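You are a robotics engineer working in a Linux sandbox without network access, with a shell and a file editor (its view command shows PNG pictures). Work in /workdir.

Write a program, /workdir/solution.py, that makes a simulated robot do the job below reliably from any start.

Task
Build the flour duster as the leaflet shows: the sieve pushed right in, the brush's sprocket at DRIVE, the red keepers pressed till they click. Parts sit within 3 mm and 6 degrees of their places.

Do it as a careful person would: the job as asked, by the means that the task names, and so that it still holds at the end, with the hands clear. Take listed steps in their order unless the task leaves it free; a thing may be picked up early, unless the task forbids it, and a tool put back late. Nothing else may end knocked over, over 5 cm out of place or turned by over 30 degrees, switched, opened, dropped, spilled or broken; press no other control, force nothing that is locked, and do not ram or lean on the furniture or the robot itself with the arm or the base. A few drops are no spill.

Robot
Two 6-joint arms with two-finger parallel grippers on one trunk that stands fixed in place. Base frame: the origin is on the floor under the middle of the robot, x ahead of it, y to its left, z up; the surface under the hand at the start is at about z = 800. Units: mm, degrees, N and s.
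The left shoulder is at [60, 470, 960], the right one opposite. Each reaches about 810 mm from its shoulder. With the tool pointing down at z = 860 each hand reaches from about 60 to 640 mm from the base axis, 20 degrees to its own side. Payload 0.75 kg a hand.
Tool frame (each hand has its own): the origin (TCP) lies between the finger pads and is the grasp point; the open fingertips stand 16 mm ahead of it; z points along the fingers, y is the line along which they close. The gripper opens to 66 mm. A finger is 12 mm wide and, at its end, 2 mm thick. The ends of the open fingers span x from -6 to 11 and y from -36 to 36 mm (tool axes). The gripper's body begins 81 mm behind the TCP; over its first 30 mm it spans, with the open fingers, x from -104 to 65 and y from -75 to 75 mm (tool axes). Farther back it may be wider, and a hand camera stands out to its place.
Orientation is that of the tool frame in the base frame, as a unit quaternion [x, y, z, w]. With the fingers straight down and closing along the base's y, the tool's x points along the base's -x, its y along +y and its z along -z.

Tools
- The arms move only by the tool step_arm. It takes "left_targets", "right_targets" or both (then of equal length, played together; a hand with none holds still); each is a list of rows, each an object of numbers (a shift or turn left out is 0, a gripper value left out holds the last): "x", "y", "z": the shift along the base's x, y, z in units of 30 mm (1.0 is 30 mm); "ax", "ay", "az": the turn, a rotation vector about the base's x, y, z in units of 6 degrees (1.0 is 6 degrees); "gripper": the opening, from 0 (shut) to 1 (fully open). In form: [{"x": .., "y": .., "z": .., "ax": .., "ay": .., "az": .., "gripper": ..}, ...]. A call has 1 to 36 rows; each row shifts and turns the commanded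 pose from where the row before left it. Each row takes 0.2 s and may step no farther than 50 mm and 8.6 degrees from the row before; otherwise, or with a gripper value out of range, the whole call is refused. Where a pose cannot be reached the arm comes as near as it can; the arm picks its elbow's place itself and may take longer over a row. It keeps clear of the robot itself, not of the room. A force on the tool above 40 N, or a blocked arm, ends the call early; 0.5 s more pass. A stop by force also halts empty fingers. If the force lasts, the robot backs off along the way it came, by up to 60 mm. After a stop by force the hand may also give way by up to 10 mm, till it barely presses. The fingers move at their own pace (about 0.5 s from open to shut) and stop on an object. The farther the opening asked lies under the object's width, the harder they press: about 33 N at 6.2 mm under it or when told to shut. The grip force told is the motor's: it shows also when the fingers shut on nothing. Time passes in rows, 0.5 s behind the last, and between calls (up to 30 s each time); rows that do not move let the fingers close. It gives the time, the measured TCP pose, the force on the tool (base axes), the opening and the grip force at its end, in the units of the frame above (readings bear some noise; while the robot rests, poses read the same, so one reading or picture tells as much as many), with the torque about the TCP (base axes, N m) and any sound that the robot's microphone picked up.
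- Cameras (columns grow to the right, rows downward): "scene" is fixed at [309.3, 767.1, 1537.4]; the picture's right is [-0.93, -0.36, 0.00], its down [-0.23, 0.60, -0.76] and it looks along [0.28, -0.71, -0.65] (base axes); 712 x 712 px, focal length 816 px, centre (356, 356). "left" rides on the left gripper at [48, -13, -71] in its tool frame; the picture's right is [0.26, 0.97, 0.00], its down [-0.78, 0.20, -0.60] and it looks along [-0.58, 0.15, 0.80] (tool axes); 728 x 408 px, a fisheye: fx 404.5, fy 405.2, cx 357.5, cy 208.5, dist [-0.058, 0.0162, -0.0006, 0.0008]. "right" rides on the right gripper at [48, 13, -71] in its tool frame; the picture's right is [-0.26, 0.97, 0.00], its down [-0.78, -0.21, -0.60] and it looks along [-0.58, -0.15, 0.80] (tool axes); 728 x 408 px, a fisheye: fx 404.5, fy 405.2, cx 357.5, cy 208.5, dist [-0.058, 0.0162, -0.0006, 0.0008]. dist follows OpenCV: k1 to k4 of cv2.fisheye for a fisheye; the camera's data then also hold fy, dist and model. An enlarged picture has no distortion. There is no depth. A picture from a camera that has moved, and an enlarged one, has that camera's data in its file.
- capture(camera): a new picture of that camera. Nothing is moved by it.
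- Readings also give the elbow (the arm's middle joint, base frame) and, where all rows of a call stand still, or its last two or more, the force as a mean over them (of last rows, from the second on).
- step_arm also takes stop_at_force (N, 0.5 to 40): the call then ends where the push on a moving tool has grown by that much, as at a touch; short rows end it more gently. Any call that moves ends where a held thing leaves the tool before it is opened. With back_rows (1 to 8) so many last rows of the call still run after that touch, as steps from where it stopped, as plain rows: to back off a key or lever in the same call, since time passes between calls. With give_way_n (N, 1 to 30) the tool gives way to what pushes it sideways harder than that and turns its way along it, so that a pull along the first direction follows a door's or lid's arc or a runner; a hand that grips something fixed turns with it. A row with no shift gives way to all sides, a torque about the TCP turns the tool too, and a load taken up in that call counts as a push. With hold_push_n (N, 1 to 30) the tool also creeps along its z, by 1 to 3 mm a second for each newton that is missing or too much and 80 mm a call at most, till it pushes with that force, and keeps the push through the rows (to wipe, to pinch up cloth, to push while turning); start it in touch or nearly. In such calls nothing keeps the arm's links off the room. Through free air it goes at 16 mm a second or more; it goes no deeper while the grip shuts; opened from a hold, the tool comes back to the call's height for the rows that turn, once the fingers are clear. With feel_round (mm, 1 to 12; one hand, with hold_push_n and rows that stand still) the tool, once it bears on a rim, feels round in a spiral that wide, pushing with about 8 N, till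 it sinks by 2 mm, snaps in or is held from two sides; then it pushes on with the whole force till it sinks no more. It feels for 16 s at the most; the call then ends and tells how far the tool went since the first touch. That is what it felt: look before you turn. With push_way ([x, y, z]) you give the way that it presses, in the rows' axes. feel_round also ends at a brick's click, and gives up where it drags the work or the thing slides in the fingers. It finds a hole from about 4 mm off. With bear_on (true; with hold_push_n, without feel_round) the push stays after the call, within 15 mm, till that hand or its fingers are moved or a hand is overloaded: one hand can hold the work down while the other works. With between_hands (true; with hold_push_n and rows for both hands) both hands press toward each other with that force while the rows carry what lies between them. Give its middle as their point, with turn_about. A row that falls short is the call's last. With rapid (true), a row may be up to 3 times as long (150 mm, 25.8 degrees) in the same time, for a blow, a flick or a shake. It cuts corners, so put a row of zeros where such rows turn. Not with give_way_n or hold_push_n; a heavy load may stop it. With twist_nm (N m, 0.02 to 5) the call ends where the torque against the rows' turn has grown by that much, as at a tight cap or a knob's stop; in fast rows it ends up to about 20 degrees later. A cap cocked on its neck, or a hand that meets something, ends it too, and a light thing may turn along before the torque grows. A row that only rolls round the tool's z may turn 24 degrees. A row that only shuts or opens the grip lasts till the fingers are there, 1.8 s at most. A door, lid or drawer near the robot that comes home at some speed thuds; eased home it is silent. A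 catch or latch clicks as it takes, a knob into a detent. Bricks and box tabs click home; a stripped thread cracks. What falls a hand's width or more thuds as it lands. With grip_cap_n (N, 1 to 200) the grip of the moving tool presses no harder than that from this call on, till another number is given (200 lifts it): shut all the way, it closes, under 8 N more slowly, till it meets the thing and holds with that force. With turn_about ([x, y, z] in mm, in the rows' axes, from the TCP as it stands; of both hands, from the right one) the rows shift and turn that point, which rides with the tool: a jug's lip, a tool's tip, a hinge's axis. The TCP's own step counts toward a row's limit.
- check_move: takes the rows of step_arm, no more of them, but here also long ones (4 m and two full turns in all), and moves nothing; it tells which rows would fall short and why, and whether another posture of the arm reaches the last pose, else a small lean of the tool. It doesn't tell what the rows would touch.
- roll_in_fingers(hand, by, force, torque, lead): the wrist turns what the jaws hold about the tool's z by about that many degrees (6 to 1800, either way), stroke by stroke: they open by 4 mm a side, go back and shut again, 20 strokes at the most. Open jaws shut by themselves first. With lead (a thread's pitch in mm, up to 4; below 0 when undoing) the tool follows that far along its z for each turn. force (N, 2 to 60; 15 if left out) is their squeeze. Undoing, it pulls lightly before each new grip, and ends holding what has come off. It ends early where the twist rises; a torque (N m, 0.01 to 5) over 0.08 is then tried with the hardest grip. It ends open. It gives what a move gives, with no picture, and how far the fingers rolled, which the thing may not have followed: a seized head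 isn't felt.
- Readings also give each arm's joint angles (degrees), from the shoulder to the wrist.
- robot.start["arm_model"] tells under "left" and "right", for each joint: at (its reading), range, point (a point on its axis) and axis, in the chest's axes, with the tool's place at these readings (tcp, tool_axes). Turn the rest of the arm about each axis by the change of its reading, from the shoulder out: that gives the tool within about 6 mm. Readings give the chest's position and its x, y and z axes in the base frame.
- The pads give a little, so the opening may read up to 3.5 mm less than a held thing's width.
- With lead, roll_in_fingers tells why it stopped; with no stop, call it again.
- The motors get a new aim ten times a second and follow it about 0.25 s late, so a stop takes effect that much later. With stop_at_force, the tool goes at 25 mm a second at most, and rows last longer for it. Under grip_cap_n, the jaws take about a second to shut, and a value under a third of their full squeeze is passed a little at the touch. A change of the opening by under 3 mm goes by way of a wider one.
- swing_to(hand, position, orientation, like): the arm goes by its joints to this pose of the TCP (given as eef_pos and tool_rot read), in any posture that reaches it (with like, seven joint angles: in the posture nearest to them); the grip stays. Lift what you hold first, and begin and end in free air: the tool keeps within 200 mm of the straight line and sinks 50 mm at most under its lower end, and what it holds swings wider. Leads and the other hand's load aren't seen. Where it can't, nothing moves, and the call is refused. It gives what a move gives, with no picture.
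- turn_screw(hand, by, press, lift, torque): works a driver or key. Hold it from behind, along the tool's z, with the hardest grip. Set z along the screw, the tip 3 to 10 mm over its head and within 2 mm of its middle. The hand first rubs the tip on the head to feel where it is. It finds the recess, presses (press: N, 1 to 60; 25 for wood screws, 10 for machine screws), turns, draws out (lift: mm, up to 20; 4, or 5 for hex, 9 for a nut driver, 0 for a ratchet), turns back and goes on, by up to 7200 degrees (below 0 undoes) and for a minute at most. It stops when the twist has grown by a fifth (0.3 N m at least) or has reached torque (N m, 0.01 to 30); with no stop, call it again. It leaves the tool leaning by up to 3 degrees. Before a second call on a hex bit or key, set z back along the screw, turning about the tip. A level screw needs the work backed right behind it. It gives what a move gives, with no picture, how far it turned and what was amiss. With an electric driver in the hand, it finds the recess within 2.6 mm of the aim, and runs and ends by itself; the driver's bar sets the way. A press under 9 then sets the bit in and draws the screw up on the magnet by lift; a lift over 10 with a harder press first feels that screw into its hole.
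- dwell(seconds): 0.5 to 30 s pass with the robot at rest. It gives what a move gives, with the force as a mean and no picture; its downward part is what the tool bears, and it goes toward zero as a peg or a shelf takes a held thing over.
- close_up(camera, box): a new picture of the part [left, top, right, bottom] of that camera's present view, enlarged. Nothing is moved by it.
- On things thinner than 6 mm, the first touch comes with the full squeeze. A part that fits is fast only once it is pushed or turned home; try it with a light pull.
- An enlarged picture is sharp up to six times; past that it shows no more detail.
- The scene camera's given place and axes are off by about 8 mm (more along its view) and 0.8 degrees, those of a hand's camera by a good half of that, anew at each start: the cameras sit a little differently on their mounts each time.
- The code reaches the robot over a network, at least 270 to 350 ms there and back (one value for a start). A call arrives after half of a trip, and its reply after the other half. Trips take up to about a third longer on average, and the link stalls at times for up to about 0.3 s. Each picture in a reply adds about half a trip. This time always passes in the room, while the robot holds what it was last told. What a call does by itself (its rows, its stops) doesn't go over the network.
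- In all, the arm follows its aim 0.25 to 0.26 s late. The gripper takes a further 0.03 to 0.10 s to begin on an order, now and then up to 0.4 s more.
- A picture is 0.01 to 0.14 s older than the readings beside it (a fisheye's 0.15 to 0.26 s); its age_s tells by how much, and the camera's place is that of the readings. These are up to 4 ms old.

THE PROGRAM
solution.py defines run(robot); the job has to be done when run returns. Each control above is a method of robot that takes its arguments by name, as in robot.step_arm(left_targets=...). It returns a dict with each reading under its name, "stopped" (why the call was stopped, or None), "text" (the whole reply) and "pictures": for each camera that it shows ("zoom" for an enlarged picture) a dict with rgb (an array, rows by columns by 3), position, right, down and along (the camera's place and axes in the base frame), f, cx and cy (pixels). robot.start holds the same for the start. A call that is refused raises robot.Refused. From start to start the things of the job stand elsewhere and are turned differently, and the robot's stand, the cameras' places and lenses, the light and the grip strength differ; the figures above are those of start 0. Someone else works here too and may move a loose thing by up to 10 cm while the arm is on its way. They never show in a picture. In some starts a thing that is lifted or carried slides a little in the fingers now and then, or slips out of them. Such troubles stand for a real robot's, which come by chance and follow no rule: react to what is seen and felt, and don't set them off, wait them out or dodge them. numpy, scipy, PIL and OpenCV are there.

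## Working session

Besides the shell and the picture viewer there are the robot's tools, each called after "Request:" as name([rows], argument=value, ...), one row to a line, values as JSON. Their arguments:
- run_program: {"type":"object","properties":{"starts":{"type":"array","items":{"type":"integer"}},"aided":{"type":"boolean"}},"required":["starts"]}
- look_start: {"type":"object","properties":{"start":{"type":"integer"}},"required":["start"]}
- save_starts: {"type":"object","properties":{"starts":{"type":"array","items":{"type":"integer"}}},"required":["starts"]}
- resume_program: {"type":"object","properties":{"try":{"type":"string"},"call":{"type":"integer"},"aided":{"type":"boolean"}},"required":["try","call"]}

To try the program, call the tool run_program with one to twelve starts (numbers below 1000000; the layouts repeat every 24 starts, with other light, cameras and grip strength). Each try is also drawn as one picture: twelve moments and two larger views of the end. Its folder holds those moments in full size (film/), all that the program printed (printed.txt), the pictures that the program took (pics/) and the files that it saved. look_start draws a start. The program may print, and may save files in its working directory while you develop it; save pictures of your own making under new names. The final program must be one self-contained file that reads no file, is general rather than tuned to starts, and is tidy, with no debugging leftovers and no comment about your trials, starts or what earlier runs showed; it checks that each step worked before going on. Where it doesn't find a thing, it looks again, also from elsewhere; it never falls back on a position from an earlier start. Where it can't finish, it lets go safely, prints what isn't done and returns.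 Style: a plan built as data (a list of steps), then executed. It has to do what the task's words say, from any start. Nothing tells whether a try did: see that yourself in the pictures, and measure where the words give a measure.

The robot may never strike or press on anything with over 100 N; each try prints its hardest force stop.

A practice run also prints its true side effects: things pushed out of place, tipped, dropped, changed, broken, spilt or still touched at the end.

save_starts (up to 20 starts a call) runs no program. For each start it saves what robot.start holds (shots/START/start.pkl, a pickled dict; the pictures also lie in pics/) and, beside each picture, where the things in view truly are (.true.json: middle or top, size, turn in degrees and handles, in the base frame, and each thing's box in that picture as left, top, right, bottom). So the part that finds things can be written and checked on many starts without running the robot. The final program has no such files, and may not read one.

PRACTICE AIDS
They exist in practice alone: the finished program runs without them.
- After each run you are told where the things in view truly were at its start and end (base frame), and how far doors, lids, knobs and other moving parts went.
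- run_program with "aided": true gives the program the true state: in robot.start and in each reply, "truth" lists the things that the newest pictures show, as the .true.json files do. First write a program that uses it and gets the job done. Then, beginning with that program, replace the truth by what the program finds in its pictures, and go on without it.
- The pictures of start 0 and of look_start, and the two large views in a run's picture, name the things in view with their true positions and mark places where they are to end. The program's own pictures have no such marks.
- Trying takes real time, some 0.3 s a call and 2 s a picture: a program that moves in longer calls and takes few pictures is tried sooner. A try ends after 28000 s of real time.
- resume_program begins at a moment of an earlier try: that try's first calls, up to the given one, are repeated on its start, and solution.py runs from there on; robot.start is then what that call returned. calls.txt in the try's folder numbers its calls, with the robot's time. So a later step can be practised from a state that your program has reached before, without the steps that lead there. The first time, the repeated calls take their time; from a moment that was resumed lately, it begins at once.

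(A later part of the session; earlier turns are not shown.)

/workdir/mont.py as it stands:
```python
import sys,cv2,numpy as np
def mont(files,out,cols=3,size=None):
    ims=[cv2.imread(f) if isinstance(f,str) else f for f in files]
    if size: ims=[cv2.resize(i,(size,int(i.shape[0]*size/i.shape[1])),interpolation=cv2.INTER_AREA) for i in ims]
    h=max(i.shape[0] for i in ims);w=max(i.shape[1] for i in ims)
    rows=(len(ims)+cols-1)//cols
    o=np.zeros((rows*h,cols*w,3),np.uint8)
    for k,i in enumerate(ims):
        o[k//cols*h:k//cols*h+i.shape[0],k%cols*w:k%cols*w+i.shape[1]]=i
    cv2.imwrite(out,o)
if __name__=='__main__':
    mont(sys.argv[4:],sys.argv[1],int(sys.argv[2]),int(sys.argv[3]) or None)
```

Request:
run_program(starts=[148,149,150,151,152,153,154,155,156,157,158,159])

```text
start 148: the program ran to its end; ended at 683 s after 309 calls; force stops 0; side effects: none; picture: runs/058_start148/film.png
truly, at the start (base frame, mm): flour duster trough middle [655.0, -67.0, 844.0], turned -104.0 degrees; sieve drawer middle [742.0, 265.0, 824.0], turned -90.0 degrees; shaft bearing middle [567.0, 353.0, 816.0], turned -171.0 degrees; shaft bearing middle [502.0, 199.0, 816.0], turned -65.0 degrees; brush roller middle [512.0, -418.0, 833.0], turned -82.0 degrees; duster lid middle [507.0, -138.0, 816.0], turned -87.0 degrees; bearing keeper middle [428.0, 134.0, 813.0], turned -180.0 degrees; bearing keeper middle [575.0, 161.0, 821.0], turned -171.0 degrees; green fittings board middle [585.0, -403.0, 818.0], turned -82.0 degrees
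truly, at the end (base frame, mm): flour duster trough middle [388.0, 33.0, 844.0], turned -143.0 degrees; sieve drawer middle [373.0, 51.0, 837.0], turned -143.0 degrees; shaft bearing middle [464.0, 89.0, 851.0], turned 37.0 degrees; shaft bearing middle [313.0, -24.0, 851.0], turned 37.0 degrees; brush roller middle [386.0, 30.0, 856.0], turned -143.0 degrees; duster lid middle [387.0, 32.0, 896.0], turned -143.0 degrees; bearing keeper middle [463.0, 89.0, 874.0], turned -143.0 degrees; bearing keeper middle [313.0, -24.0, 874.0], turned -144.0 degrees
truly, parts that move: dial turns from 0 (shut) to 355 (open) degrees: 0 at the start, 0 to 0 on the way, 0 at the end
bring the trough within reach: the keeper is not where it was
The flour duster is built.

start 149: the program ran to its end; ended at 673 s after 315 calls; force stops 0; side effects: none; picture: runs/058_start149/film.png
truly, at the start (base frame, mm): flour duster trough middle [523.0, -130.0, 844.0], turned 9.0 degrees; sieve drawer middle [721.0, 309.0, 824.0], turned 91.0 degrees; shaft bearing middle [630.0, 379.0, 817.0], turned -23.0 degrees; shaft bearing middle [626.0, 52.0, 809.0], turned 102.0 degrees; brush roller middle [551.0, -384.0, 833.0], turned -89.0 degrees; duster lid middle [708.0, -439.0, 824.0], turned -116.0 degrees; bearing keeper middle [551.0, 257.0, 821.0], turned -148.0 degrees; bearing keeper middle [651.0, 123.0, 808.0], turned 29.0 degrees; green parts board middle [642.0, 270.0, 808.0], turned -88.0 degrees
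truly, at the end (base frame, mm): flour duster trough middle [389.0, 47.0, 844.0], turned -143.0 degrees; sieve drawer middle [376.0, 66.0, 837.0], turned -143.0 degrees; shaft bearing middle [464.0, 104.0, 851.0], turned -143.0 degrees; shaft bearing middle [314.0, -11.0, 851.0], turned 37.0 degrees; brush roller middle [387.0, 45.0, 856.0], turned -143.0 degrees; duster lid middle [388.0, 47.0, 896.0], turned -143.0 degrees; bearing keeper middle [464.0, 104.0, 874.0], turned -142.0 degrees; bearing keeper middle [315.0, -10.0, 874.0], turned -143.0 degrees
truly, parts that move: dial turns from 0 (shut) to 355 (open) degrees: 0 at the start, 0 to 0 on the way, 0 at the end; tool box lid turns from 0 (shut) to 100 (open) degrees: -0 at the start, -0 to -0 on the way, -0 at the end
click in the keeper at DRIVE: the keeper has shifted in the fingers
The flour duster is built.

start 150: the program ran to its end; ended at 485 s after 218 calls; force stops 0; side effects: none; picture: runs/058_start150/film.png
truly, at the start (base frame, mm): flour duster trough middle [447.0, 46.0, 844.0], turned 177.0 degrees; sieve drawer middle [671.0, 295.0, 817.0], turned -67.0 degrees; shaft bearing middle [599.0, 143.0, 809.0], turned 63.0 degrees; shaft bearing middle [465.0, 487.0, 817.0], turned -27.0 degrees; brush roller middle [529.0, -226.0, 833.0], turned -98.0 degrees; duster lid middle [692.0, -126.0, 824.0], turned 94.0 degrees; bearing keeper middle [489.0, 443.0, 821.0], turned -117.0 degrees; bearing keeper middle [534.0, 367.0, 821.0], turned 39.0 degrees; green parts board middle [588.0, 400.0, 808.0], turned -70.0 degrees; green fittings board middle [604.0, -233.0, 818.0], turned -98.0 degrees
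truly, at the end (base frame, mm): flour duster trough middle [391.0, 55.0, 844.0], turned -149.0 degrees; sieve drawer middle [380.0, 76.0, 837.0], turned -149.0 degrees; shaft bearing middle [312.0, 6.0, 851.0], turned 31.0 degrees; shaft bearing middle [472.0, 105.0, 851.0], turned -149.0 degrees; brush roller middle [388.0, 53.0, 856.0], turned -148.0 degrees; duster lid middle [392.0, 56.0, 896.0], turned -148.0 degrees; bearing keeper middle [472.0, 105.0, 874.0], turned -148.0 degrees; bearing keeper middle [311.0, 6.0, 874.0], turned 32.0 degrees
truly, parts that move: dial turns from 0 (shut) to 355 (open) degrees: 0 at the start, 0 to 0 on the way, 0 at the end
The flour duster is built.

start 151: the program ran to its end; ended at 683 s after 317 calls; force stops 0; side effects: none; picture: runs/058_start151/film.png
truly, at the start (base frame, mm): flour duster trough middle [430.0, -90.0, 844.0], turned 4.0 degrees; sieve drawer middle [742.0, 261.0, 824.0], turned 20.0 degrees; shaft bearing middle [550.0, 178.0, 817.0], turned -12.0 degrees; shaft bearing middle [459.0, 25.0, 809.0], turned 128.0 degrees; brush roller middle [566.0, -364.0, 833.0], turned -90.0 degrees; duster lid middle [437.0, -285.0, 816.0], turned 96.0 degrees; bearing keeper middle [396.0, 135.0, 813.0], turned -32.0 degrees; bearing keeper middle [452.0, 202.0, 813.0], turned -8.0 degrees; green parts board middle [640.0, 220.0, 808.0], turned -90.0 degrees
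truly, at the end (base frame, mm): flour duster trough middle [382.0, 16.0, 844.0], turned -145.0 degrees; sieve drawer middle [369.0, 36.0, 837.0], turned -145.0 degrees; shaft bearing middle [306.0, -39.0, 851.0], turned 35.0 degrees; brush roller middle [380.0, 13.0, 856.0], turned -145.0 degrees; duster lid middle [381.0, 15.0, 896.0], turned 35.0 degrees; bearing keeper middle [459.0, 70.0, 874.0], turned 36.0 degrees; bearing keeper middle [306.0, -39.0, 874.0], turned 35.0 degrees
truly, parts that move: dial turns from 0 (shut) to 355 (open) degrees: 0 at the start, 0 to 0 on the way, 0 at the end; tool box lid turns from 0 (shut) to 100 (open) degrees: -0 at the start, -0 to -0 on the way, -0 at the end
bring the trough within reach: the lid is not where it was
push the sieve in: the left arm did not get there: stopped in row 1 (left hand): the held thing left the tool; the commanded pose is now the measured one
The flour duster is built.

start 152: the program ran to its end; ended at 590 s after 272 calls; force stops 0; side effects: none; picture: runs/058_start152/film.png
truly, at the start (base frame, mm): flour duster trough middle [604.0, 33.0, 844.0], turned -126.0 degrees; sieve drawer middle [716.0, 361.0, 824.0], turned 16.0 degrees; shaft bearing middle [582.0, 319.0, 817.0], turned 124.0 degrees; shaft bearing middle [569.0, 216.0, 817.0], turned 56.0 degrees; brush roller middle [512.0, -326.0, 833.0], turned -76.0 degrees; duster lid middle [646.0, -377.0, 824.0], turned -97.0 degrees; bearing keeper middle [559.0, 458.0, 821.0], turned -102.0 degrees; bearing keeper middle [533.0, 347.0, 821.0], turned 18.0 degrees; green parts board middle [610.0, 334.0, 808.0], turned -87.0 degrees
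truly, at the end (base frame, mm): flour duster trough middle [376.0, 55.0, 844.0], turned -146.0 degrees; sieve drawer middle [362.0, 75.0, 837.0], turned -146.0 degrees; shaft bearing middle [454.0, 107.0, 851.0], turned 34.0 degrees; shaft bearing middle [298.0, 2.0, 851.0], turned 34.0 degrees; brush roller middle [372.0, 51.0, 856.0], turned -146.0 degrees; duster lid middle [376.0, 54.0, 896.0], turned -146.0 degrees; bearing keeper middle [454.0, 107.0, 874.0], turned -146.0 degrees; bearing keeper middle [298.0, 2.0, 874.0], turned 34.0 degrees
truly, parts that move: dial turns from 0 (shut) to 355 (open) degrees: 0 at the start, 0 to 0 on the way, 0 at the end
put the lid on: the lid does not sit in its place
The flour duster is built.

start 153: the program ran to its end; ended at 594 s after 287 calls; force stops 0; side effects: none; picture: runs/058_start153/film.png
truly, at the start (base frame, mm): flour duster trough middle [618.0, 75.0, 844.0], turned -78.0 degrees; sieve drawer middle [736.0, 466.0, 820.0], turned 121.0 degrees; shaft bearing middle [581.0, 353.0, 817.0], turned 39.0 degrees; shaft bearing middle [458.0, 184.0, 809.0], turned -180.0 degrees; brush roller middle [568.0, -225.0, 833.0], turned -89.0 degrees; duster lid middle [352.0, -134.0, 816.0], turned -77.0 degrees; bearing keeper middle [357.0, 411.0, 813.0], turned -164.0 degrees; bearing keeper middle [610.0, 410.0, 821.0], turned -24.0 degrees; green parts board middle [640.0, 370.0, 808.0], turned -90.0 degrees; dial middle [540.0, 650.0, 848.0], turned to 0.0 degrees (shut 0.0, open 355.0); kitchen timer middle [540.0, 650.0, 817.0], turned -90.0 degrees
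truly, at the end (base frame, mm): flour duster trough middle [377.0, 48.0, 844.0], turned -147.0 degrees; sieve drawer middle [363.0, 67.0, 837.0], turned -147.0 degrees; shaft bearing middle [456.0, 99.0, 851.0], turned 33.0 degrees; shaft bearing middle [299.0, -4.0, 851.0], turned -147.0 degrees; brush roller middle [374.0, 45.0, 856.0], turned -147.0 degrees; duster lid middle [378.0, 48.0, 896.0], turned -146.0 degrees; bearing keeper middle [456.0, 99.0, 874.0], turned -146.0 degrees; bearing keeper middle [299.0, -4.0, 874.0], turned -147.0 degrees
truly, parts that move: dial turns from 0 (shut) to 355 (open) degrees: 0 at the start, 0 to 0 on the way, 0 at the end
The flour duster is built.

start 154: the program ran to its end; ended at 624 s after 289 calls; force stops 0; side effects: none; picture: runs/058_start154/film.png
truly, at the start (base frame, mm): flour duster trough middle [403.0, 59.0, 844.0], turned 33.0 degrees; sieve drawer middle [441.0, 306.0, 812.0], turned -17.0 degrees; shaft bearing middle [567.0, 21.0, 809.0], turned 175.0 degrees; shaft bearing middle [582.0, 86.0, 809.0], turned 177.0 degrees; brush roller middle [515.0, -231.0, 833.0], turned -82.0 degrees; duster lid middle [650.0, -242.0, 824.0], turned 140.0 degrees; bearing keeper middle [593.0, 343.0, 821.0], turned 96.0 degrees; bearing keeper middle [607.0, 168.0, 813.0], turned 119.0 degrees; green fittings board middle [588.0, -217.0, 818.0], turned -82.0 degrees
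truly, at the end (base frame, mm): flour duster trough middle [377.0, 45.0, 844.0], turned -145.0 degrees; sieve drawer middle [364.0, 65.0, 837.0], turned -145.0 degrees; shaft bearing middle [300.0, -9.0, 851.0], turned -145.0 degrees; shaft bearing middle [454.0, 100.0, 851.0], turned 35.0 degrees; brush roller middle [375.0, 44.0, 856.0], turned -145.0 degrees; duster lid middle [378.0, 46.0, 896.0], turned -145.0 degrees; bearing keeper middle [454.0, 99.0, 874.0], turned 35.0 degrees; bearing keeper middle [300.0, -9.0, 874.0], turned 35.0 degrees
truly, parts that move: dial turns from 0 (shut) to 355 (open) degrees: 0 at the start, 0 to 0 on the way, 0 at the end
The flour duster is built.

start 155: the program ran to its end; ended at 693 s after 337 calls; force stops 0; side effects: none; picture: runs/058_start155/film.png
truly, at the start (base frame, mm): flour duster trough middle [655.0, 9.0, 844.0], turned -89.0 degrees; sieve drawer middle [700.0, 339.0, 824.0], turned -84.0 degrees; shaft bearing middle [492.0, 204.0, 808.0], turned -130.0 degrees; shaft bearing middle [529.0, 114.0, 809.0], turned 122.0 degrees; brush roller middle [533.0, -331.0, 833.0], turned -74.0 degrees; duster lid middle [632.0, -305.0, 824.0], turned -95.0 degrees; bearing keeper middle [514.0, 309.0, 821.0], turned 76.0 degrees; bearing keeper middle [561.0, 213.0, 821.0], turned -52.0 degrees; green fittings board middle [604.0, -307.0, 818.0], turned -74.0 degrees
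truly, at the end (base frame, mm): flour duster trough middle [376.0, 56.0, 844.0], turned -142.0 degrees; sieve drawer middle [361.0, 74.0, 837.0], turned -142.0 degrees; shaft bearing middle [302.0, -2.0, 851.0], turned -142.0 degrees; shaft bearing middle [451.0, 114.0, 851.0], turned -142.0 degrees; brush roller middle [374.0, 54.0, 856.0], turned -142.0 degrees; duster lid middle [377.0, 56.0, 896.0], turned -142.0 degrees; bearing keeper middle [450.0, 114.0, 874.0], turned 38.0 degrees; bearing keeper middle [303.0, -2.0, 874.0], turned -142.0 degrees
truly, parts that move: dial turns from 0 (shut) to 355 (open) degrees: 0 at the start, 0 to 0 on the way, 0 at the end
bring the trough within reach: the trough is not where it was
The flour duster is built.

start 156: the program ran to its end; ended at 618 s after 292 calls; force stops 0; side effects: none; picture: runs/058_start156/film.png
truly, at the start (base frame, mm): flour duster trough middle [653.0, 58.0, 844.0], turned -2.0 degrees; sieve drawer middle [687.0, 201.0, 815.0], turned 177.0 degrees; shaft bearing middle [587.0, 335.0, 817.0], turned 166.0 degrees; shaft bearing middle [629.0, 415.0, 817.0], turned -128.0 degrees; brush roller middle [531.0, -283.0, 833.0], turned -100.0 degrees; duster lid middle [660.0, -300.0, 824.0], turned -100.0 degrees; bearing keeper middle [605.0, 377.0, 821.0], turned -95.0 degrees; bearing keeper middle [460.0, 158.0, 813.0], turned 30.0 degrees; green fittings board middle [605.0, -291.0, 818.0], turned -100.0 degrees; green parts board middle [640.0, 320.0, 808.0], turned -90.0 degrees
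truly, at the end (base frame, mm): flour duster trough middle [389.0, 48.0, 844.0], turned -147.0 degrees; sieve drawer middle [377.0, 69.0, 837.0], turned -147.0 degrees; shaft bearing middle [310.0, -4.0, 851.0], turned -147.0 degrees; shaft bearing middle [468.0, 100.0, 851.0], turned -147.0 degrees; brush roller middle [386.0, 45.0, 856.0], turned -147.0 degrees; duster lid middle [388.0, 48.0, 896.0], turned -147.0 degrees; bearing keeper middle [467.0, 100.0, 874.0], turned -146.0 degrees; bearing keeper middle [310.0, -3.0, 874.0], turned 33.0 degrees
truly, parts that move: dial turns from 0 (shut) to 355 (open) degrees: 0 at the start, 0 to 0 on the way, 0 at the end
bring the trough within reach: the trough is not where it was
bring the trough within reach: the trough is not where it was
The flour duster is built.

start 157: the program ran to its end; ended at 670 s after 322 calls; force stops 0; side effects: none; picture: runs/058_start157/film.png
truly, at the start (base frame, mm): flour duster trough middle [666.0, 27.0, 844.0], turned -81.0 degrees; sieve drawer middle [708.0, 380.0, 824.0], turned 96.0 degrees; shaft bearing middle [484.0, 145.0, 809.0], turned -90.0 degrees; shaft bearing middle [486.0, 76.0, 809.0], turned 60.0 degrees; brush roller middle [536.0, -263.0, 833.0], turned -89.0 degrees; duster lid middle [663.0, -313.0, 824.0], turned -83.0 degrees; bearing keeper middle [449.0, 418.0, 813.0], turned -151.0 degrees; bearing keeper middle [540.0, 300.0, 821.0], turned -33.0 degrees; green parts board middle [640.0, 320.0, 808.0], turned -90.0 degrees
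truly, at the end (base frame, mm): flour duster trough middle [392.0, 53.0, 844.0], turned -142.0 degrees; sieve drawer middle [378.0, 72.0, 837.0], turned -142.0 degrees; shaft bearing middle [318.0, -5.0, 851.0], turned -142.0 degrees; shaft bearing middle [467.0, 111.0, 851.0], turned 38.0 degrees; brush roller middle [389.0, 50.0, 856.0], turned -142.0 degrees; duster lid middle [391.0, 53.0, 896.0], turned -142.0 degrees; bearing keeper middle [467.0, 110.0, 874.0], turned -143.0 degrees; bearing keeper middle [318.0, -5.0, 874.0], turned -142.0 degrees
truly, parts that move: dial turns from 0 (shut) to 355 (open) degrees: 0 at the start, 0 to 0 on the way, 0 at the end
The flour duster is built.

start 158: the program ran to its end; ended at 584 s after 276 calls; force stops 0; side effects: none; picture: runs/058_start158/film.png
truly, at the start (base frame, mm): flour duster trough middle [624.0, 22.0, 844.0], turned -173.0 degrees; sieve drawer middle [635.0, 287.0, 820.0], turned 81.0 degrees; shaft bearing middle [530.0, 317.0, 817.0], turned -113.0 degrees; shaft bearing middle [408.0, 104.0, 809.0], turned -141.0 degrees; brush roller middle [526.0, -308.0, 833.0], turned -64.0 degrees; duster lid middle [618.0, -220.0, 824.0], turned 122.0 degrees; bearing keeper middle [529.0, 437.0, 821.0], turned -64.0 degrees; bearing keeper middle [470.0, 392.0, 813.0], turned -101.0 degrees; green parts board middle [640.0, 320.0, 808.0], turned -90.0 degrees; dial middle [540.0, 600.0, 848.0], turned to 0.0 degrees (shut 0.0, open 355.0); green fittings board middle [591.0, -272.0, 818.0], turned -64.0 degrees; kitchen timer middle [540.0, 600.0, 817.0], turned -90.0 degrees
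truly, at the end (base frame, mm): flour duster trough middle [388.0, 46.0, 844.0], turned -145.0 degrees; sieve drawer middle [373.0, 65.0, 837.0], turned -145.0 degrees; shaft bearing middle [465.0, 100.0, 851.0], turned -146.0 degrees; shaft bearing middle [310.0, -7.0, 851.0], turned -145.0 degrees; brush roller middle [384.0, 43.0, 856.0], turned -145.0 degrees; duster lid middle [388.0, 46.0, 896.0], turned -145.0 degrees; bearing keeper middle [465.0, 99.0, 874.0], turned -146.0 degrees; bearing keeper middle [310.0, -7.0, 874.0], turned -145.0 degrees
truly, parts that move: dial turns from 0 (shut) to 355 (open) degrees: 0 at the start, 0 to 0 on the way, 0 at the end
bring the trough within reach: the trough is not where it was
The flour duster is built.

start 159: the program ran to its end; ended at 722 s after 339 calls; force stops 0; side effects: none; picture: runs/058_start159/film.png
truly, at the start (base frame, mm): flour duster trough middle [668.0, -67.0, 844.0], turned -84.0 degrees; sieve drawer middle [711.0, 220.0, 824.0], turned -90.0 degrees; shaft bearing middle [630.0, 333.0, 817.0], turned -87.0 degrees; shaft bearing middle [556.0, -145.0, 809.0], turned 38.0 degrees; brush roller middle [511.0, -376.0, 833.0], turned -87.0 degrees; duster lid middle [601.0, -419.0, 824.0], turned 90.0 degrees; bearing keeper middle [410.0, 87.0, 813.0], turned 34.0 degrees; bearing keeper middle [482.0, 123.0, 808.0], turned -115.0 degrees; green parts board middle [640.0, 220.0, 808.0], turned -90.0 degrees; green fittings board middle [585.0, -368.0, 818.0], turned -87.0 degrees
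truly, at the end (base frame, mm): flour duster trough middle [385.0, 26.0, 844.0], turned -146.0 degrees; sieve drawer middle [372.0, 46.0, 837.0], turned -146.0 degrees; shaft bearing middle [463.0, 78.0, 851.0], turned -146.0 degrees; shaft bearing middle [308.0, -27.0, 851.0], turned -146.0 degrees; brush roller middle [383.0, 23.0, 856.0], turned -146.0 degrees; duster lid middle [387.0, 27.0, 896.0], turned 34.0 degrees; bearing keeper middle [308.0, -27.0, 874.0], turned 34.0 degrees
truly, parts that move: dial turns from 0 (shut) to 355 (open) degrees: 0 at the start, 0 to 0 on the way, 0 at the end
put the lid on: the lid does not sit in its place
The flour duster is built.
```

```bash
cd /workdir; P=runs/058_start159/pics; ls $P/*.png | tail -20 | xargs -n1 basename | tr '\n' ' '; python mont.py v/a.png 5 320 $(ls $P/*.png | tail -20)
```

```text
293_zoom.png 295_zoom.png 298_zoom.png 304_zoom.png 316_zoom.png 318_zoom.png 321_zoom.png 323_right.png 333_zoom.png 335_zoom.png 347_zoom.png 350_zoom.png 353_zoom.png 357_zoom.png 359_zoom.png 363_right.png 370_zoom.png 372_zoom.png 382_zoom.png 385_zoom.png 
```

View /workdir/v/a.png

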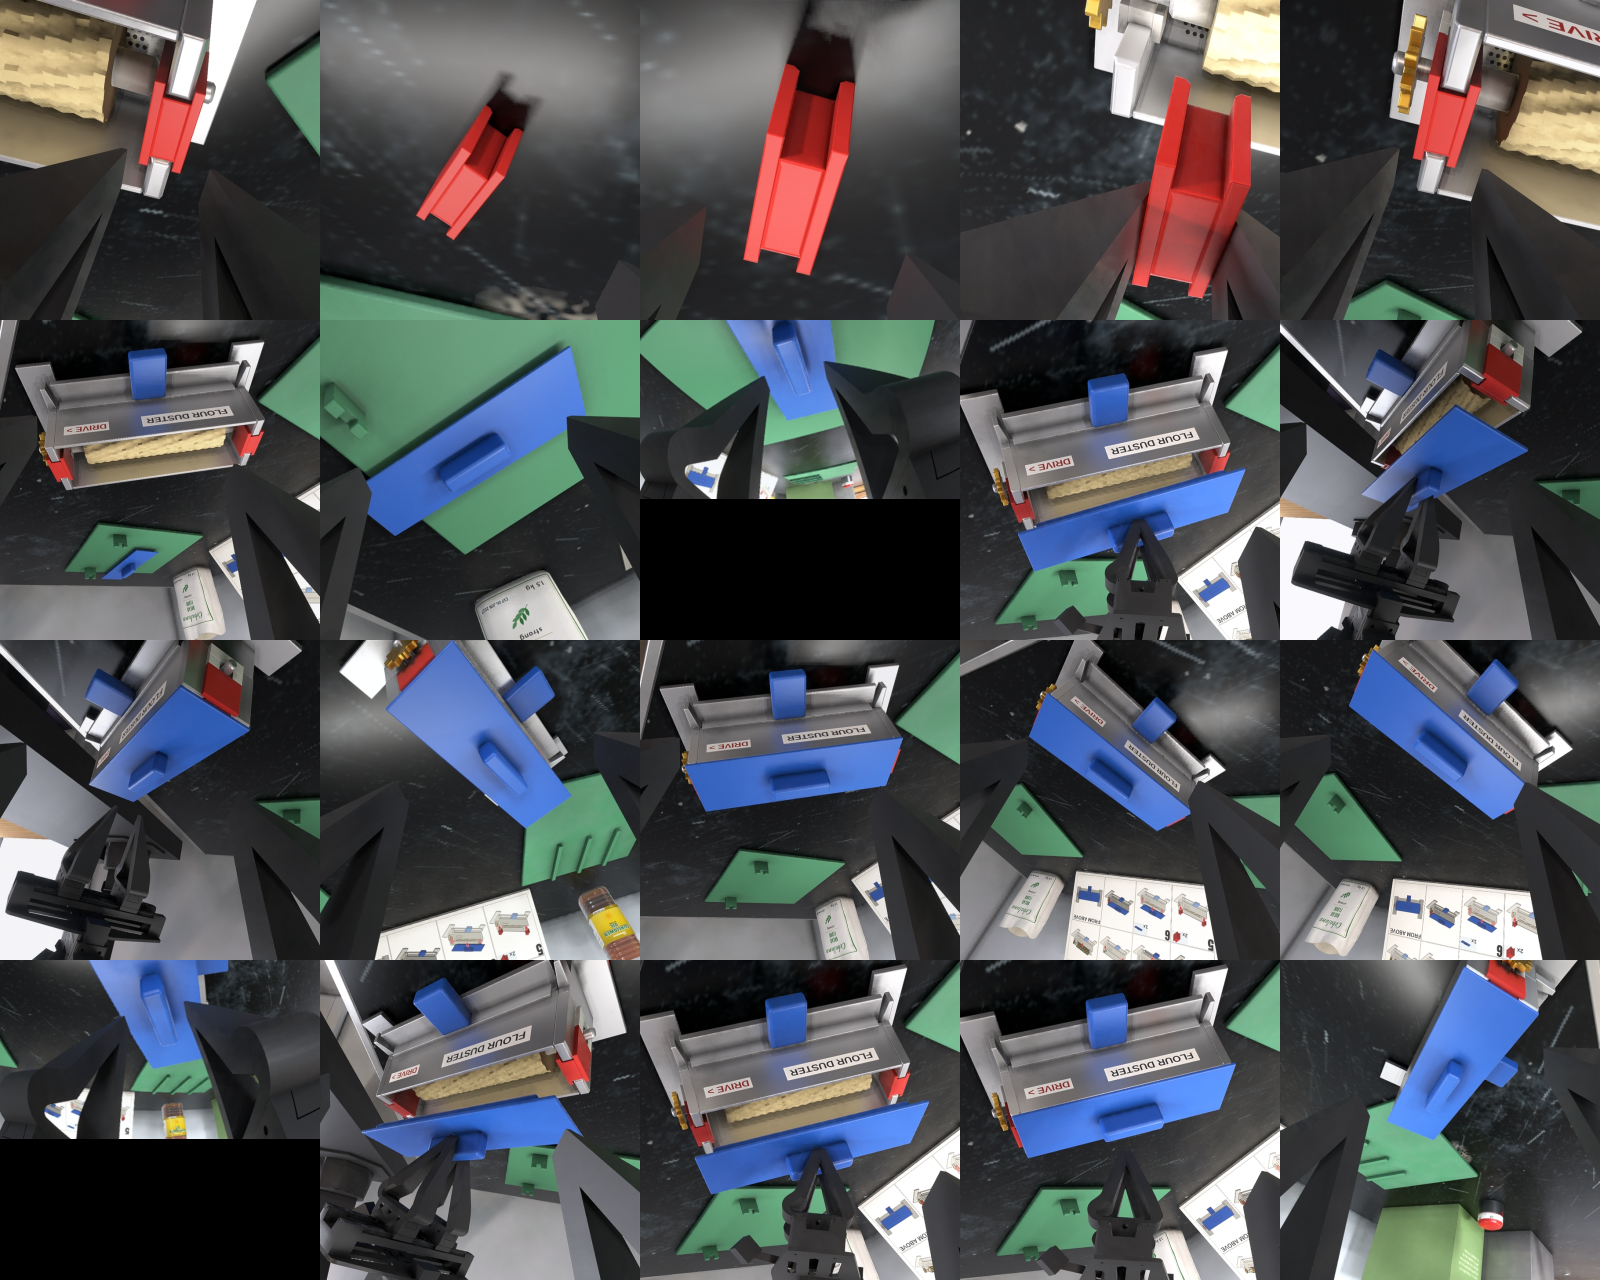

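```bash
cd /workdir; P=runs/058_start151/pics; python mont.py v/a.png 4 320 $(ls $P/*.png | tail -12 | sed -n '1p;5p;6p;9p;10p;11p;12p') runs/058_start151/film/11_*.png
```

```text
(no output)
```

View /workdir/v/a.png

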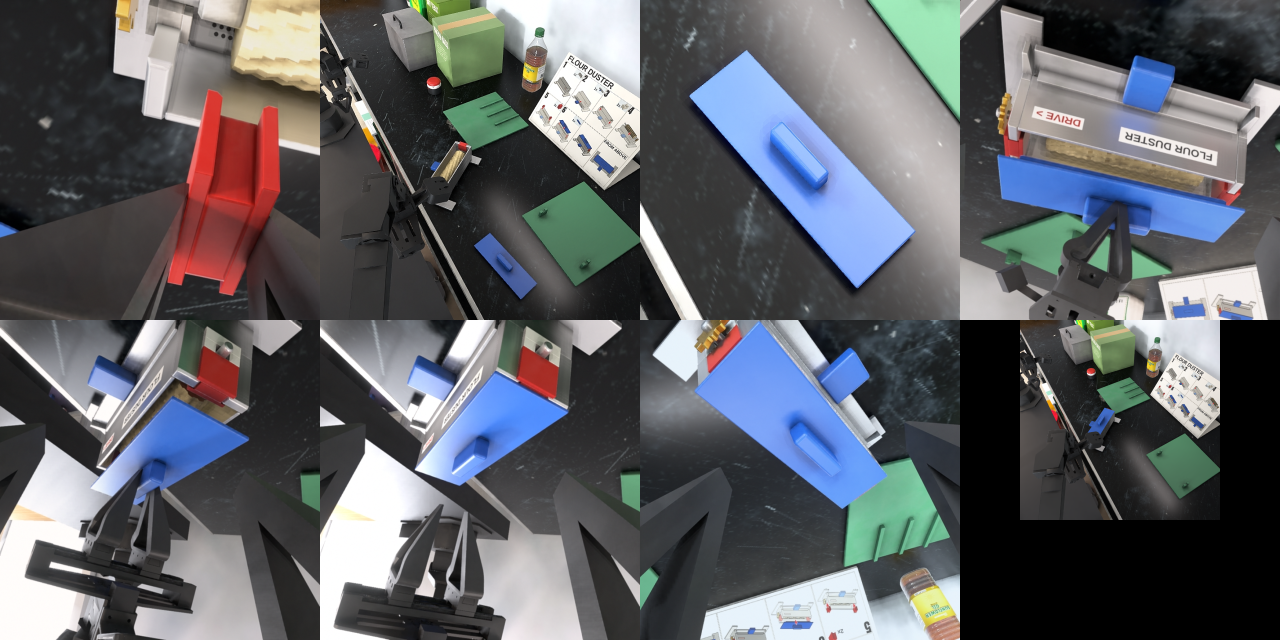

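Request:
run_program(starts=[160,161,162,163,164,165,166,167,168,169,170,171])

```text
start 160: the program ran to its end; ended at 599 s after 286 calls; force stops 0; side effects: none; picture: runs/059_start160/film.png
truly, at the start (base frame, mm): flour duster trough middle [684.0, 75.0, 844.0], turned 156.0 degrees; sieve drawer middle [543.0, 498.0, 814.0], turned -172.0 degrees; shaft bearing middle [499.0, 98.0, 809.0], turned 20.0 degrees; shaft bearing middle [585.0, 213.0, 809.0], turned 25.0 degrees; brush roller middle [571.0, -262.0, 833.0], turned -82.0 degrees; duster lid middle [742.0, -301.0, 824.0], turned -96.0 degrees; bearing keeper middle [634.0, 386.0, 821.0], turned 99.0 degrees; bearing keeper middle [502.0, 181.0, 813.0], turned -115.0 degrees
truly, at the end (base frame, mm): flour duster trough middle [412.0, 33.0, 844.0], turned -146.0 degrees; sieve drawer middle [399.0, 53.0, 837.0], turned -146.0 degrees; shaft bearing middle [490.0, 85.0, 851.0], turned 34.0 degrees; shaft bearing middle [335.0, -20.0, 851.0], turned 34.0 degrees; brush roller middle [410.0, 30.0, 856.0], turned -146.0 degrees; duster lid middle [413.0, 33.0, 896.0], turned 34.0 degrees; bearing keeper middle [490.0, 85.0, 874.0], turned 34.0 degrees; bearing keeper middle [335.0, -20.0, 874.0], turned -145.0 degrees
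truly, parts that move: dial turns from 0 (shut) to 355 (open) degrees: 0 at the start, 0 to 0 on the way, 0 at the end
bring the trough within reach: the trough is not where it was
lay the brush in: the brush has shifted in the fingers
The flour duster is built.

start 161: the program ran to its end; ended at 632 s after 297 calls; force stops 0; side effects: none; picture: runs/059_start161/film.png
truly, at the start (base frame, mm): flour duster trough middle [571.0, -53.0, 844.0], turned 157.0 degrees; sieve drawer middle [635.0, 381.0, 815.0], turned 81.0 degrees; shaft bearing middle [514.0, 251.0, 817.0], turned 112.0 degrees; shaft bearing middle [589.0, 92.0, 809.0], turned -59.0 degrees; brush roller middle [561.0, -346.0, 833.0], turned -89.0 degrees; duster lid middle [666.0, -438.0, 824.0], turned -91.0 degrees; bearing keeper middle [445.0, 373.0, 813.0], turned -10.0 degrees; bearing keeper middle [527.0, 296.0, 821.0], turned -32.0 degrees; green fittings board middle [636.0, -340.0, 818.0], turned -89.0 degrees
truly, at the end (base frame, mm): flour duster trough middle [380.0, 49.0, 844.0], turned -148.0 degrees; sieve drawer middle [368.0, 70.0, 837.0], turned -148.0 degrees; shaft bearing middle [460.0, 99.0, 851.0], turned 32.0 degrees; shaft bearing middle [300.0, -1.0, 851.0], turned -148.0 degrees; brush roller middle [377.0, 47.0, 856.0], turned -148.0 degrees; duster lid middle [379.0, 48.0, 896.0], turned 32.0 degrees; bearing keeper middle [460.0, 98.0, 874.0], turned 32.0 degrees; bearing keeper middle [300.0, 0.0, 874.0], turned -148.0 degrees
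truly, parts that move: dial turns from 0 (shut) to 355 (open) degrees: 0 at the start, 0 to 0 on the way, 0 at the end
The flour duster is built.

start 162: the program ran to its end; ended at 564 s after 265 calls; force stops 0; side effects: none; picture: runs/059_start162/film.png
truly, at the start (base frame, mm): flour duster trough middle [628.0, 24.0, 844.0], turned -97.0 degrees; sieve drawer middle [669.0, 295.0, 824.0], turned 77.0 degrees; shaft bearing middle [535.0, 415.0, 817.0], turned -103.0 degrees; shaft bearing middle [461.0, 61.0, 809.0], turned -15.0 degrees; brush roller middle [537.0, -267.0, 833.0], turned -96.0 degrees; duster lid middle [459.0, -248.0, 821.0], turned 86.0 degrees; bearing keeper middle [431.0, 300.0, 813.0], turned -84.0 degrees; bearing keeper middle [461.0, 220.0, 813.0], turned 6.0 degrees; green parts board middle [635.0, 330.0, 808.0], turned -93.0 degrees; green fittings board middle [611.0, -272.0, 818.0], turned -96.0 degrees
truly, at the end (base frame, mm): flour duster trough middle [378.0, 41.0, 844.0], turned -147.0 degrees; sieve drawer middle [366.0, 61.0, 837.0], turned -147.0 degrees; shaft bearing middle [456.0, 92.0, 851.0], turned -147.0 degrees; shaft bearing middle [298.0, -10.0, 851.0], turned 33.0 degrees; brush roller middle [374.0, 39.0, 856.0], turned -147.0 degrees; duster lid middle [377.0, 40.0, 896.0], turned 33.0 degrees; bearing keeper middle [457.0, 92.0, 874.0], turned -147.0 degrees; bearing keeper middle [299.0, -11.0, 874.0], turned 33.0 degrees
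truly, parts that move: dial turns from 0 (shut) to 355 (open) degrees: 0 at the start, 0 to 0 on the way, 0 at the end
The flour duster is built.

start 163: the program ran to its end; ended at 711 s after 337 calls; force stops 1, the hardest at 40 N; side effects: none; picture: runs/059_start163/film.png
truly, at the start (base frame, mm): flour duster trough middle [470.0, -84.0, 844.0], turned 163.0 degrees; sieve drawer middle [697.0, 144.0, 822.0], turned -92.0 degrees; shaft bearing middle [351.0, 298.0, 809.0], turned -112.0 degrees; shaft bearing middle [488.0, 249.0, 808.0], turned 2.0 degrees; brush roller middle [528.0, -354.0, 833.0], turned -100.0 degrees; duster lid middle [696.0, -461.0, 824.0], turned -81.0 degrees; bearing keeper middle [411.0, 236.0, 813.0], turned -123.0 degrees; bearing keeper middle [390.0, 53.0, 813.0], turned -55.0 degrees; green parts board middle [640.0, 220.0, 808.0], turned -90.0 degrees
truly, at the end (base frame, mm): flour duster trough middle [385.0, 47.0, 844.0], turned -150.0 degrees; sieve drawer middle [374.0, 68.0, 837.0], turned -150.0 degrees; shaft bearing middle [466.0, 94.0, 851.0], turned -150.0 degrees; shaft bearing middle [304.0, 1.0, 851.0], turned 30.0 degrees; brush roller middle [381.0, 45.0, 856.0], turned -150.0 degrees; duster lid middle [385.0, 47.0, 896.0], turned 30.0 degrees; bearing keeper middle [304.0, 0.0, 874.0], turned -150.0 degrees; bearing keeper middle [467.0, 93.0, 874.0], turned -150.0 degrees
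truly, parts that move: dial turns from 0 (shut) to 355 (open) degrees: 0 at the start, 0 to 0 on the way, 0 at the end
push the sieve in: the sieve has shifted in the fingers
push the sieve in: the sieve has shifted in the fingers
seat the bearing at DRIVE: the left arm did not get there: stopped in row 1 (left hand): the force on the tool passed its limit at 40 N (the readings are from after the stop); the commanded pose is now the measured one
The flour duster is built.

start 164: the program ran to its end; ended at 547 s after 257 calls; force stops 0; side effects: none; picture: runs/059_start164/film.png
truly, at the start (base frame, mm): flour duster trough middle [575.0, 13.0, 844.0], turned 10.0 degrees; sieve drawer middle [711.0, 320.0, 824.0], turned -90.0 degrees; shaft bearing middle [576.0, 337.0, 817.0], turned 116.0 degrees; shaft bearing middle [501.0, 157.0, 809.0], turned 49.0 degrees; brush roller middle [531.0, -265.0, 833.0], turned -81.0 degrees; duster lid middle [660.0, -328.0, 824.0], turned 69.0 degrees; bearing keeper middle [548.0, 481.0, 813.0], turned 93.0 degrees; bearing keeper middle [553.0, 408.0, 821.0], turned 44.0 degrees; green fittings board middle [604.0, -250.0, 818.0], turned -81.0 degrees
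truly, at the end (base frame, mm): flour duster trough middle [390.0, 52.0, 844.0], turned -140.0 degrees; sieve drawer middle [374.0, 70.0, 837.0], turned -140.0 degrees; shaft bearing middle [462.0, 112.0, 851.0], turned 40.0 degrees; shaft bearing middle [319.0, -9.0, 851.0], turned 40.0 degrees; brush roller middle [387.0, 48.0, 856.0], turned -140.0 degrees; duster lid middle [390.0, 52.0, 896.0], turned 40.0 degrees; bearing keeper middle [462.0, 113.0, 874.0], turned 40.0 degrees; bearing keeper middle [319.0, -9.0, 874.0], turned 41.0 degrees
truly, parts that move: dial turns from 0 (shut) to 355 (open) degrees: 0 at the start, 0 to 0 on the way, 0 at the end
bring the trough within reach: the trough is not where it was
The flour duster is built.

start 165: the program ran to its end; ended at 730 s after 349 calls; force stops 0; side effects: none; picture: runs/059_start165/film.png
truly, at the start (base frame, mm): flour duster trough middle [565.0, 37.0, 844.0], turned 81.0 degrees; sieve drawer middle [711.0, 320.0, 824.0], turned -90.0 degrees; shaft bearing middle [610.0, 291.0, 817.0], turned -1.0 degrees; shaft bearing middle [607.0, 469.0, 808.0], turned 94.0 degrees; brush roller middle [563.0, -291.0, 833.0], turned -87.0 degrees; duster lid middle [711.0, -322.0, 824.0], turned 122.0 degrees; bearing keeper middle [389.0, 299.0, 813.0], turned 96.0 degrees; bearing keeper middle [395.0, 226.0, 813.0], turned 161.0 degrees; green fittings board middle [637.0, -283.0, 818.0], turned -87.0 degrees
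truly, at the end (base frame, mm): flour duster trough middle [380.0, 44.0, 844.0], turned -149.0 degrees; sieve drawer middle [369.0, 65.0, 837.0], turned -149.0 degrees; shaft bearing middle [300.0, -5.0, 851.0], turned 31.0 degrees; shaft bearing middle [461.0, 93.0, 851.0], turned -149.0 degrees; brush roller middle [377.0, 41.0, 856.0], turned -149.0 degrees; duster lid middle [379.0, 44.0, 896.0], turned -149.0 degrees; bearing keeper middle [461.0, 93.0, 874.0], turned 32.0 degrees; bearing keeper middle [300.0, -5.0, 874.0], turned -148.0 degrees
truly, parts that move: dial turns from 0 (shut) to 355 (open) degrees: 0 at the start, 0 to 0 on the way, 0 at the end
seat the bearing opposite DRIVE: the bearing is not where it was
seat the bearing opposite DRIVE: the bearing is not where it was
The flour duster is built.

start 166: the program ran to its end; ended at 609 s after 284 calls; force stops 0; side effects: none; picture: runs/059_start166/film.png
truly, at the start (base frame, mm): flour duster trough middle [537.0, 83.0, 844.0], turned 138.0 degrees; sieve drawer middle [791.0, 392.0, 824.0], turned 25.0 degrees; shaft bearing middle [594.0, 470.0, 817.0], turned -6.0 degrees; shaft bearing middle [635.0, 347.0, 817.0], turned -31.0 degrees; brush roller middle [564.0, -281.0, 833.0], turned -78.0 degrees; duster lid middle [722.0, -300.0, 824.0], turned -141.0 degrees; bearing keeper middle [531.0, 419.0, 808.0], turned -91.0 degrees; bearing keeper middle [560.0, 344.0, 821.0], turned -19.0 degrees; green parts board middle [690.0, 370.0, 808.0], turned -90.0 degrees; dial middle [590.0, 650.0, 848.0], turned to 0.0 degrees (shut 0.0, open 355.0)
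truly, at the end (base frame, mm): flour duster trough middle [421.0, 56.0, 844.0], turned -146.0 degrees; sieve drawer middle [409.0, 76.0, 837.0], turned -146.0 degrees; shaft bearing middle [499.0, 109.0, 851.0], turned -146.0 degrees; shaft bearing middle [343.0, 4.0, 851.0], turned -146.0 degrees; brush roller middle [417.0, 54.0, 856.0], turned -146.0 degrees; duster lid middle [421.0, 56.0, 896.0], turned -146.0 degrees; bearing keeper middle [499.0, 109.0, 874.0], turned -146.0 degrees; bearing keeper middle [343.0, 4.0, 874.0], turned -146.0 degrees
truly, parts that move: dial turns from 0 (shut) to 355 (open) degrees: 0 at the start, 0 to 0 on the way, 0 at the end
The flour duster is built.

start 167: the program ran to its end; ended at 549 s after 272 calls; force stops 0; side effects: none; picture: runs/059_start167/film.png
truly, at the start (base frame, mm): flour duster trough middle [617.0, 35.0, 844.0], turned -143.0 degrees; sieve drawer middle [740.0, 410.0, 820.0], turned -169.0 degrees; shaft bearing middle [500.0, 200.0, 815.0], turned -80.0 degrees; shaft bearing middle [433.0, 241.0, 809.0], turned 68.0 degrees; brush roller middle [518.0, -294.0, 833.0], turned -80.0 degrees; duster lid middle [670.0, -329.0, 824.0], turned 74.0 degrees; bearing keeper middle [415.0, 335.0, 813.0], turned 140.0 degrees; bearing keeper middle [563.0, 250.0, 821.0], turned -75.0 degrees; green fittings board middle [590.0, -277.0, 818.0], turned -80.0 degrees
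truly, at the end (base frame, mm): flour duster trough middle [392.0, 44.0, 844.0], turned -146.0 degrees; sieve drawer middle [378.0, 64.0, 837.0], turned -146.0 degrees; shaft bearing middle [314.0, -10.0, 851.0], turned 34.0 degrees; brush roller middle [389.0, 41.0, 856.0], turned -146.0 degrees; duster lid middle [391.0, 43.0, 896.0], turned 34.0 degrees; bearing keeper middle [469.0, 97.0, 874.0], turned 34.0 degrees; bearing keeper middle [314.0, -9.0, 874.0], turned -146.0 degrees
truly, parts that move: dial turns from 0 (shut) to 355 (open) degrees: 0 at the start, 0 to 0 on the way, 0 at the end
The flour duster is built.

start 168: the program ran to its end; ended at 549 s after 255 calls; force stops 0; side effects: none; picture: runs/059_start168/film.png
truly, at the start (base frame, mm): flour duster trough middle [600.0, -22.0, 844.0], turned 129.0 degrees; sieve drawer middle [743.0, 353.0, 821.0], turned -129.0 degrees; shaft bearing middle [356.0, 219.0, 809.0], turned -60.0 degrees; shaft bearing middle [493.0, 164.0, 813.0], turned 103.0 degrees; brush roller middle [521.0, -345.0, 833.0], turned -85.0 degrees; duster lid middle [636.0, -304.0, 824.0], turned -110.0 degrees; bearing keeper middle [511.0, 382.0, 821.0], turned 141.0 degrees; bearing keeper middle [428.0, 252.0, 813.0], turned -37.0 degrees; green fittings board middle [595.0, -334.0, 818.0], turned -85.0 degrees
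truly, at the end (base frame, mm): flour duster trough middle [375.0, 48.0, 844.0], turned -146.0 degrees; sieve drawer middle [361.0, 67.0, 837.0], turned -146.0 degrees; shaft bearing middle [454.0, 100.0, 851.0], turned -146.0 degrees; shaft bearing middle [297.0, -3.0, 851.0], turned -146.0 degrees; brush roller middle [372.0, 47.0, 856.0], turned -146.0 degrees; duster lid middle [375.0, 48.0, 896.0], turned -146.0 degrees; bearing keeper middle [454.0, 100.0, 874.0], turned 34.0 degrees; bearing keeper middle [297.0, -4.0, 874.0], turned -146.0 degrees
truly, parts that move: dial turns from 0 (shut) to 355 (open) degrees: 0 at the start, 0 to 0 on the way, 0 at the end
lay the brush in: the right arm did not get there: stopped in row 8 (right hand): the held thing left the tool; the commanded pose is now the measured one
The flour duster is built.

start 169: the program ran to its end; ended at 536 s after 253 calls; force stops 0; side effects: none; picture: runs/059_start169/film.png
truly, at the start (base frame, mm): flour duster trough middle [617.0, 7.0, 844.0], turned 176.0 degrees; sieve drawer middle [711.0, 320.0, 824.0], turned -90.0 degrees; shaft bearing middle [462.0, 277.0, 809.0], turned 163.0 degrees; shaft bearing middle [540.0, 241.0, 817.0], turned 155.0 degrees; brush roller middle [530.0, -245.0, 833.0], turned -101.0 degrees; duster lid middle [666.0, -322.0, 824.0], turned -72.0 degrees; bearing keeper middle [566.0, 343.0, 821.0], turned 76.0 degrees; bearing keeper middle [542.0, 144.0, 813.0], turned 69.0 degrees; green parts board middle [640.0, 320.0, 808.0], turned -90.0 degrees; dial middle [540.0, 600.0, 848.0], turned to 0.0 degrees (shut 0.0, open 355.0); kitchen timer middle [540.0, 600.0, 817.0], turned -90.0 degrees
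truly, at the end (base frame, mm): flour duster trough middle [392.0, 57.0, 844.0], turned -147.0 degrees; sieve drawer middle [380.0, 77.0, 837.0], turned -147.0 degrees; shaft bearing middle [470.0, 109.0, 851.0], turned -147.0 degrees; shaft bearing middle [313.0, 6.0, 851.0], turned -147.0 degrees; brush roller middle [388.0, 55.0, 856.0], turned -147.0 degrees; duster lid middle [391.0, 57.0, 896.0], turned -147.0 degrees; bearing keeper middle [470.0, 108.0, 874.0], turned 33.0 degrees; bearing keeper middle [313.0, 5.0, 874.0], turned 33.0 degrees
truly, parts that move: dial turns from 0 (shut) to 355 (open) degrees: 0 at the start, 0 to 0 on the way, 0 at the end
seat the bearing opposite DRIVE: the bearing is not where it was
The flour duster is built.

start 170: the program ran to its end; ended at 543 s after 260 calls; force stops 0; side effects: none; picture: runs/059_start170/film.png
truly, at the start (base frame, mm): flour duster trough middle [531.0, 21.0, 844.0], turned -136.0 degrees; sieve drawer middle [692.0, 308.0, 824.0], turned -78.0 degrees; shaft bearing middle [588.0, 223.0, 817.0], turned 3.0 degrees; shaft bearing middle [379.0, 255.0, 809.0], turned -24.0 degrees; brush roller middle [551.0, -304.0, 833.0], turned -95.0 degrees; duster lid middle [680.0, -311.0, 824.0], turned -95.0 degrees; bearing keeper middle [534.0, 456.0, 819.0], turned 12.0 degrees; bearing keeper middle [584.0, 298.0, 821.0], turned -122.0 degrees; green fittings board middle [626.0, -306.0, 818.0], turned -95.0 degrees
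truly, at the end (base frame, mm): flour duster trough middle [379.0, 49.0, 844.0], turned -146.0 degrees; sieve drawer middle [366.0, 70.0, 837.0], turned -146.0 degrees; shaft bearing middle [301.0, -4.0, 851.0], turned 35.0 degrees; shaft bearing middle [457.0, 102.0, 851.0], turned 34.0 degrees; brush roller middle [376.0, 47.0, 856.0], turned -146.0 degrees; duster lid middle [380.0, 49.0, 896.0], turned 34.0 degrees; bearing keeper middle [457.0, 102.0, 874.0], turned -146.0 degrees; bearing keeper middle [301.0, -4.0, 874.0], turned -146.0 degrees
truly, parts that move: dial turns from 0 (shut) to 355 (open) degrees: 0 at the start, 0 to 0 on the way, 0 at the end
measure the arms: the views of the trough disagree
The flour duster is built.

start 171: the program ran to its end; ended at 514 s after 246 calls; force stops 0; side effects: none; picture: runs/059_start171/film.png
truly, at the start (base frame, mm): flour duster trough middle [618.0, 59.0, 844.0], turned 11.0 degrees; sieve drawer middle [703.0, 358.0, 824.0], turned -87.0 degrees; shaft bearing middle [492.0, 250.0, 814.0], turned -52.0 degrees; shaft bearing middle [555.0, 244.0, 817.0], turned -125.0 degrees; brush roller middle [551.0, -259.0, 833.0], turned -91.0 degrees; duster lid middle [677.0, -195.0, 824.0], turned 62.0 degrees; bearing keeper middle [377.0, 341.0, 813.0], turned -11.0 degrees; bearing keeper middle [489.0, 348.0, 819.0], turned -78.0 degrees; green parts board middle [632.0, 354.0, 808.0], turned -87.0 degrees
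truly, at the end (base frame, mm): flour duster trough middle [380.0, 51.0, 844.0], turned -142.0 degrees; sieve drawer middle [364.0, 69.0, 837.0], turned -142.0 degrees; shaft bearing middle [455.0, 108.0, 851.0], turned 38.0 degrees; shaft bearing middle [306.0, -7.0, 851.0], turned -142.0 degrees; brush roller middle [378.0, 48.0, 856.0], turned -142.0 degrees; duster lid middle [380.0, 51.0, 896.0], turned 38.0 degrees; bearing keeper middle [306.0, -7.0, 874.0], turned 38.0 degrees; bearing keeper middle [454.0, 108.0, 874.0], turned 38.0 degrees
truly, parts that move: dial turns from 0 (shut) to 355 (open) degrees: 0 at the start, 0 to 0 on the way, 0 at the end
bring the trough within reach: the trough is not where it was
The flour duster is built.
```

```bash
cd /workdir; grep -n -i "stop\|force" runs/059_start163/calls.txt | head; P=runs/059_start163/pics; ls $P/*.png | wc -l; python mont.py v/a.png 6 250 $(ls $P/*.png | tail -40 | head -18); P=runs/059_start167/pics; python mont.py v/b.png 4 300 $(ls $P/*.png | tail -4)
```

```text
90
```

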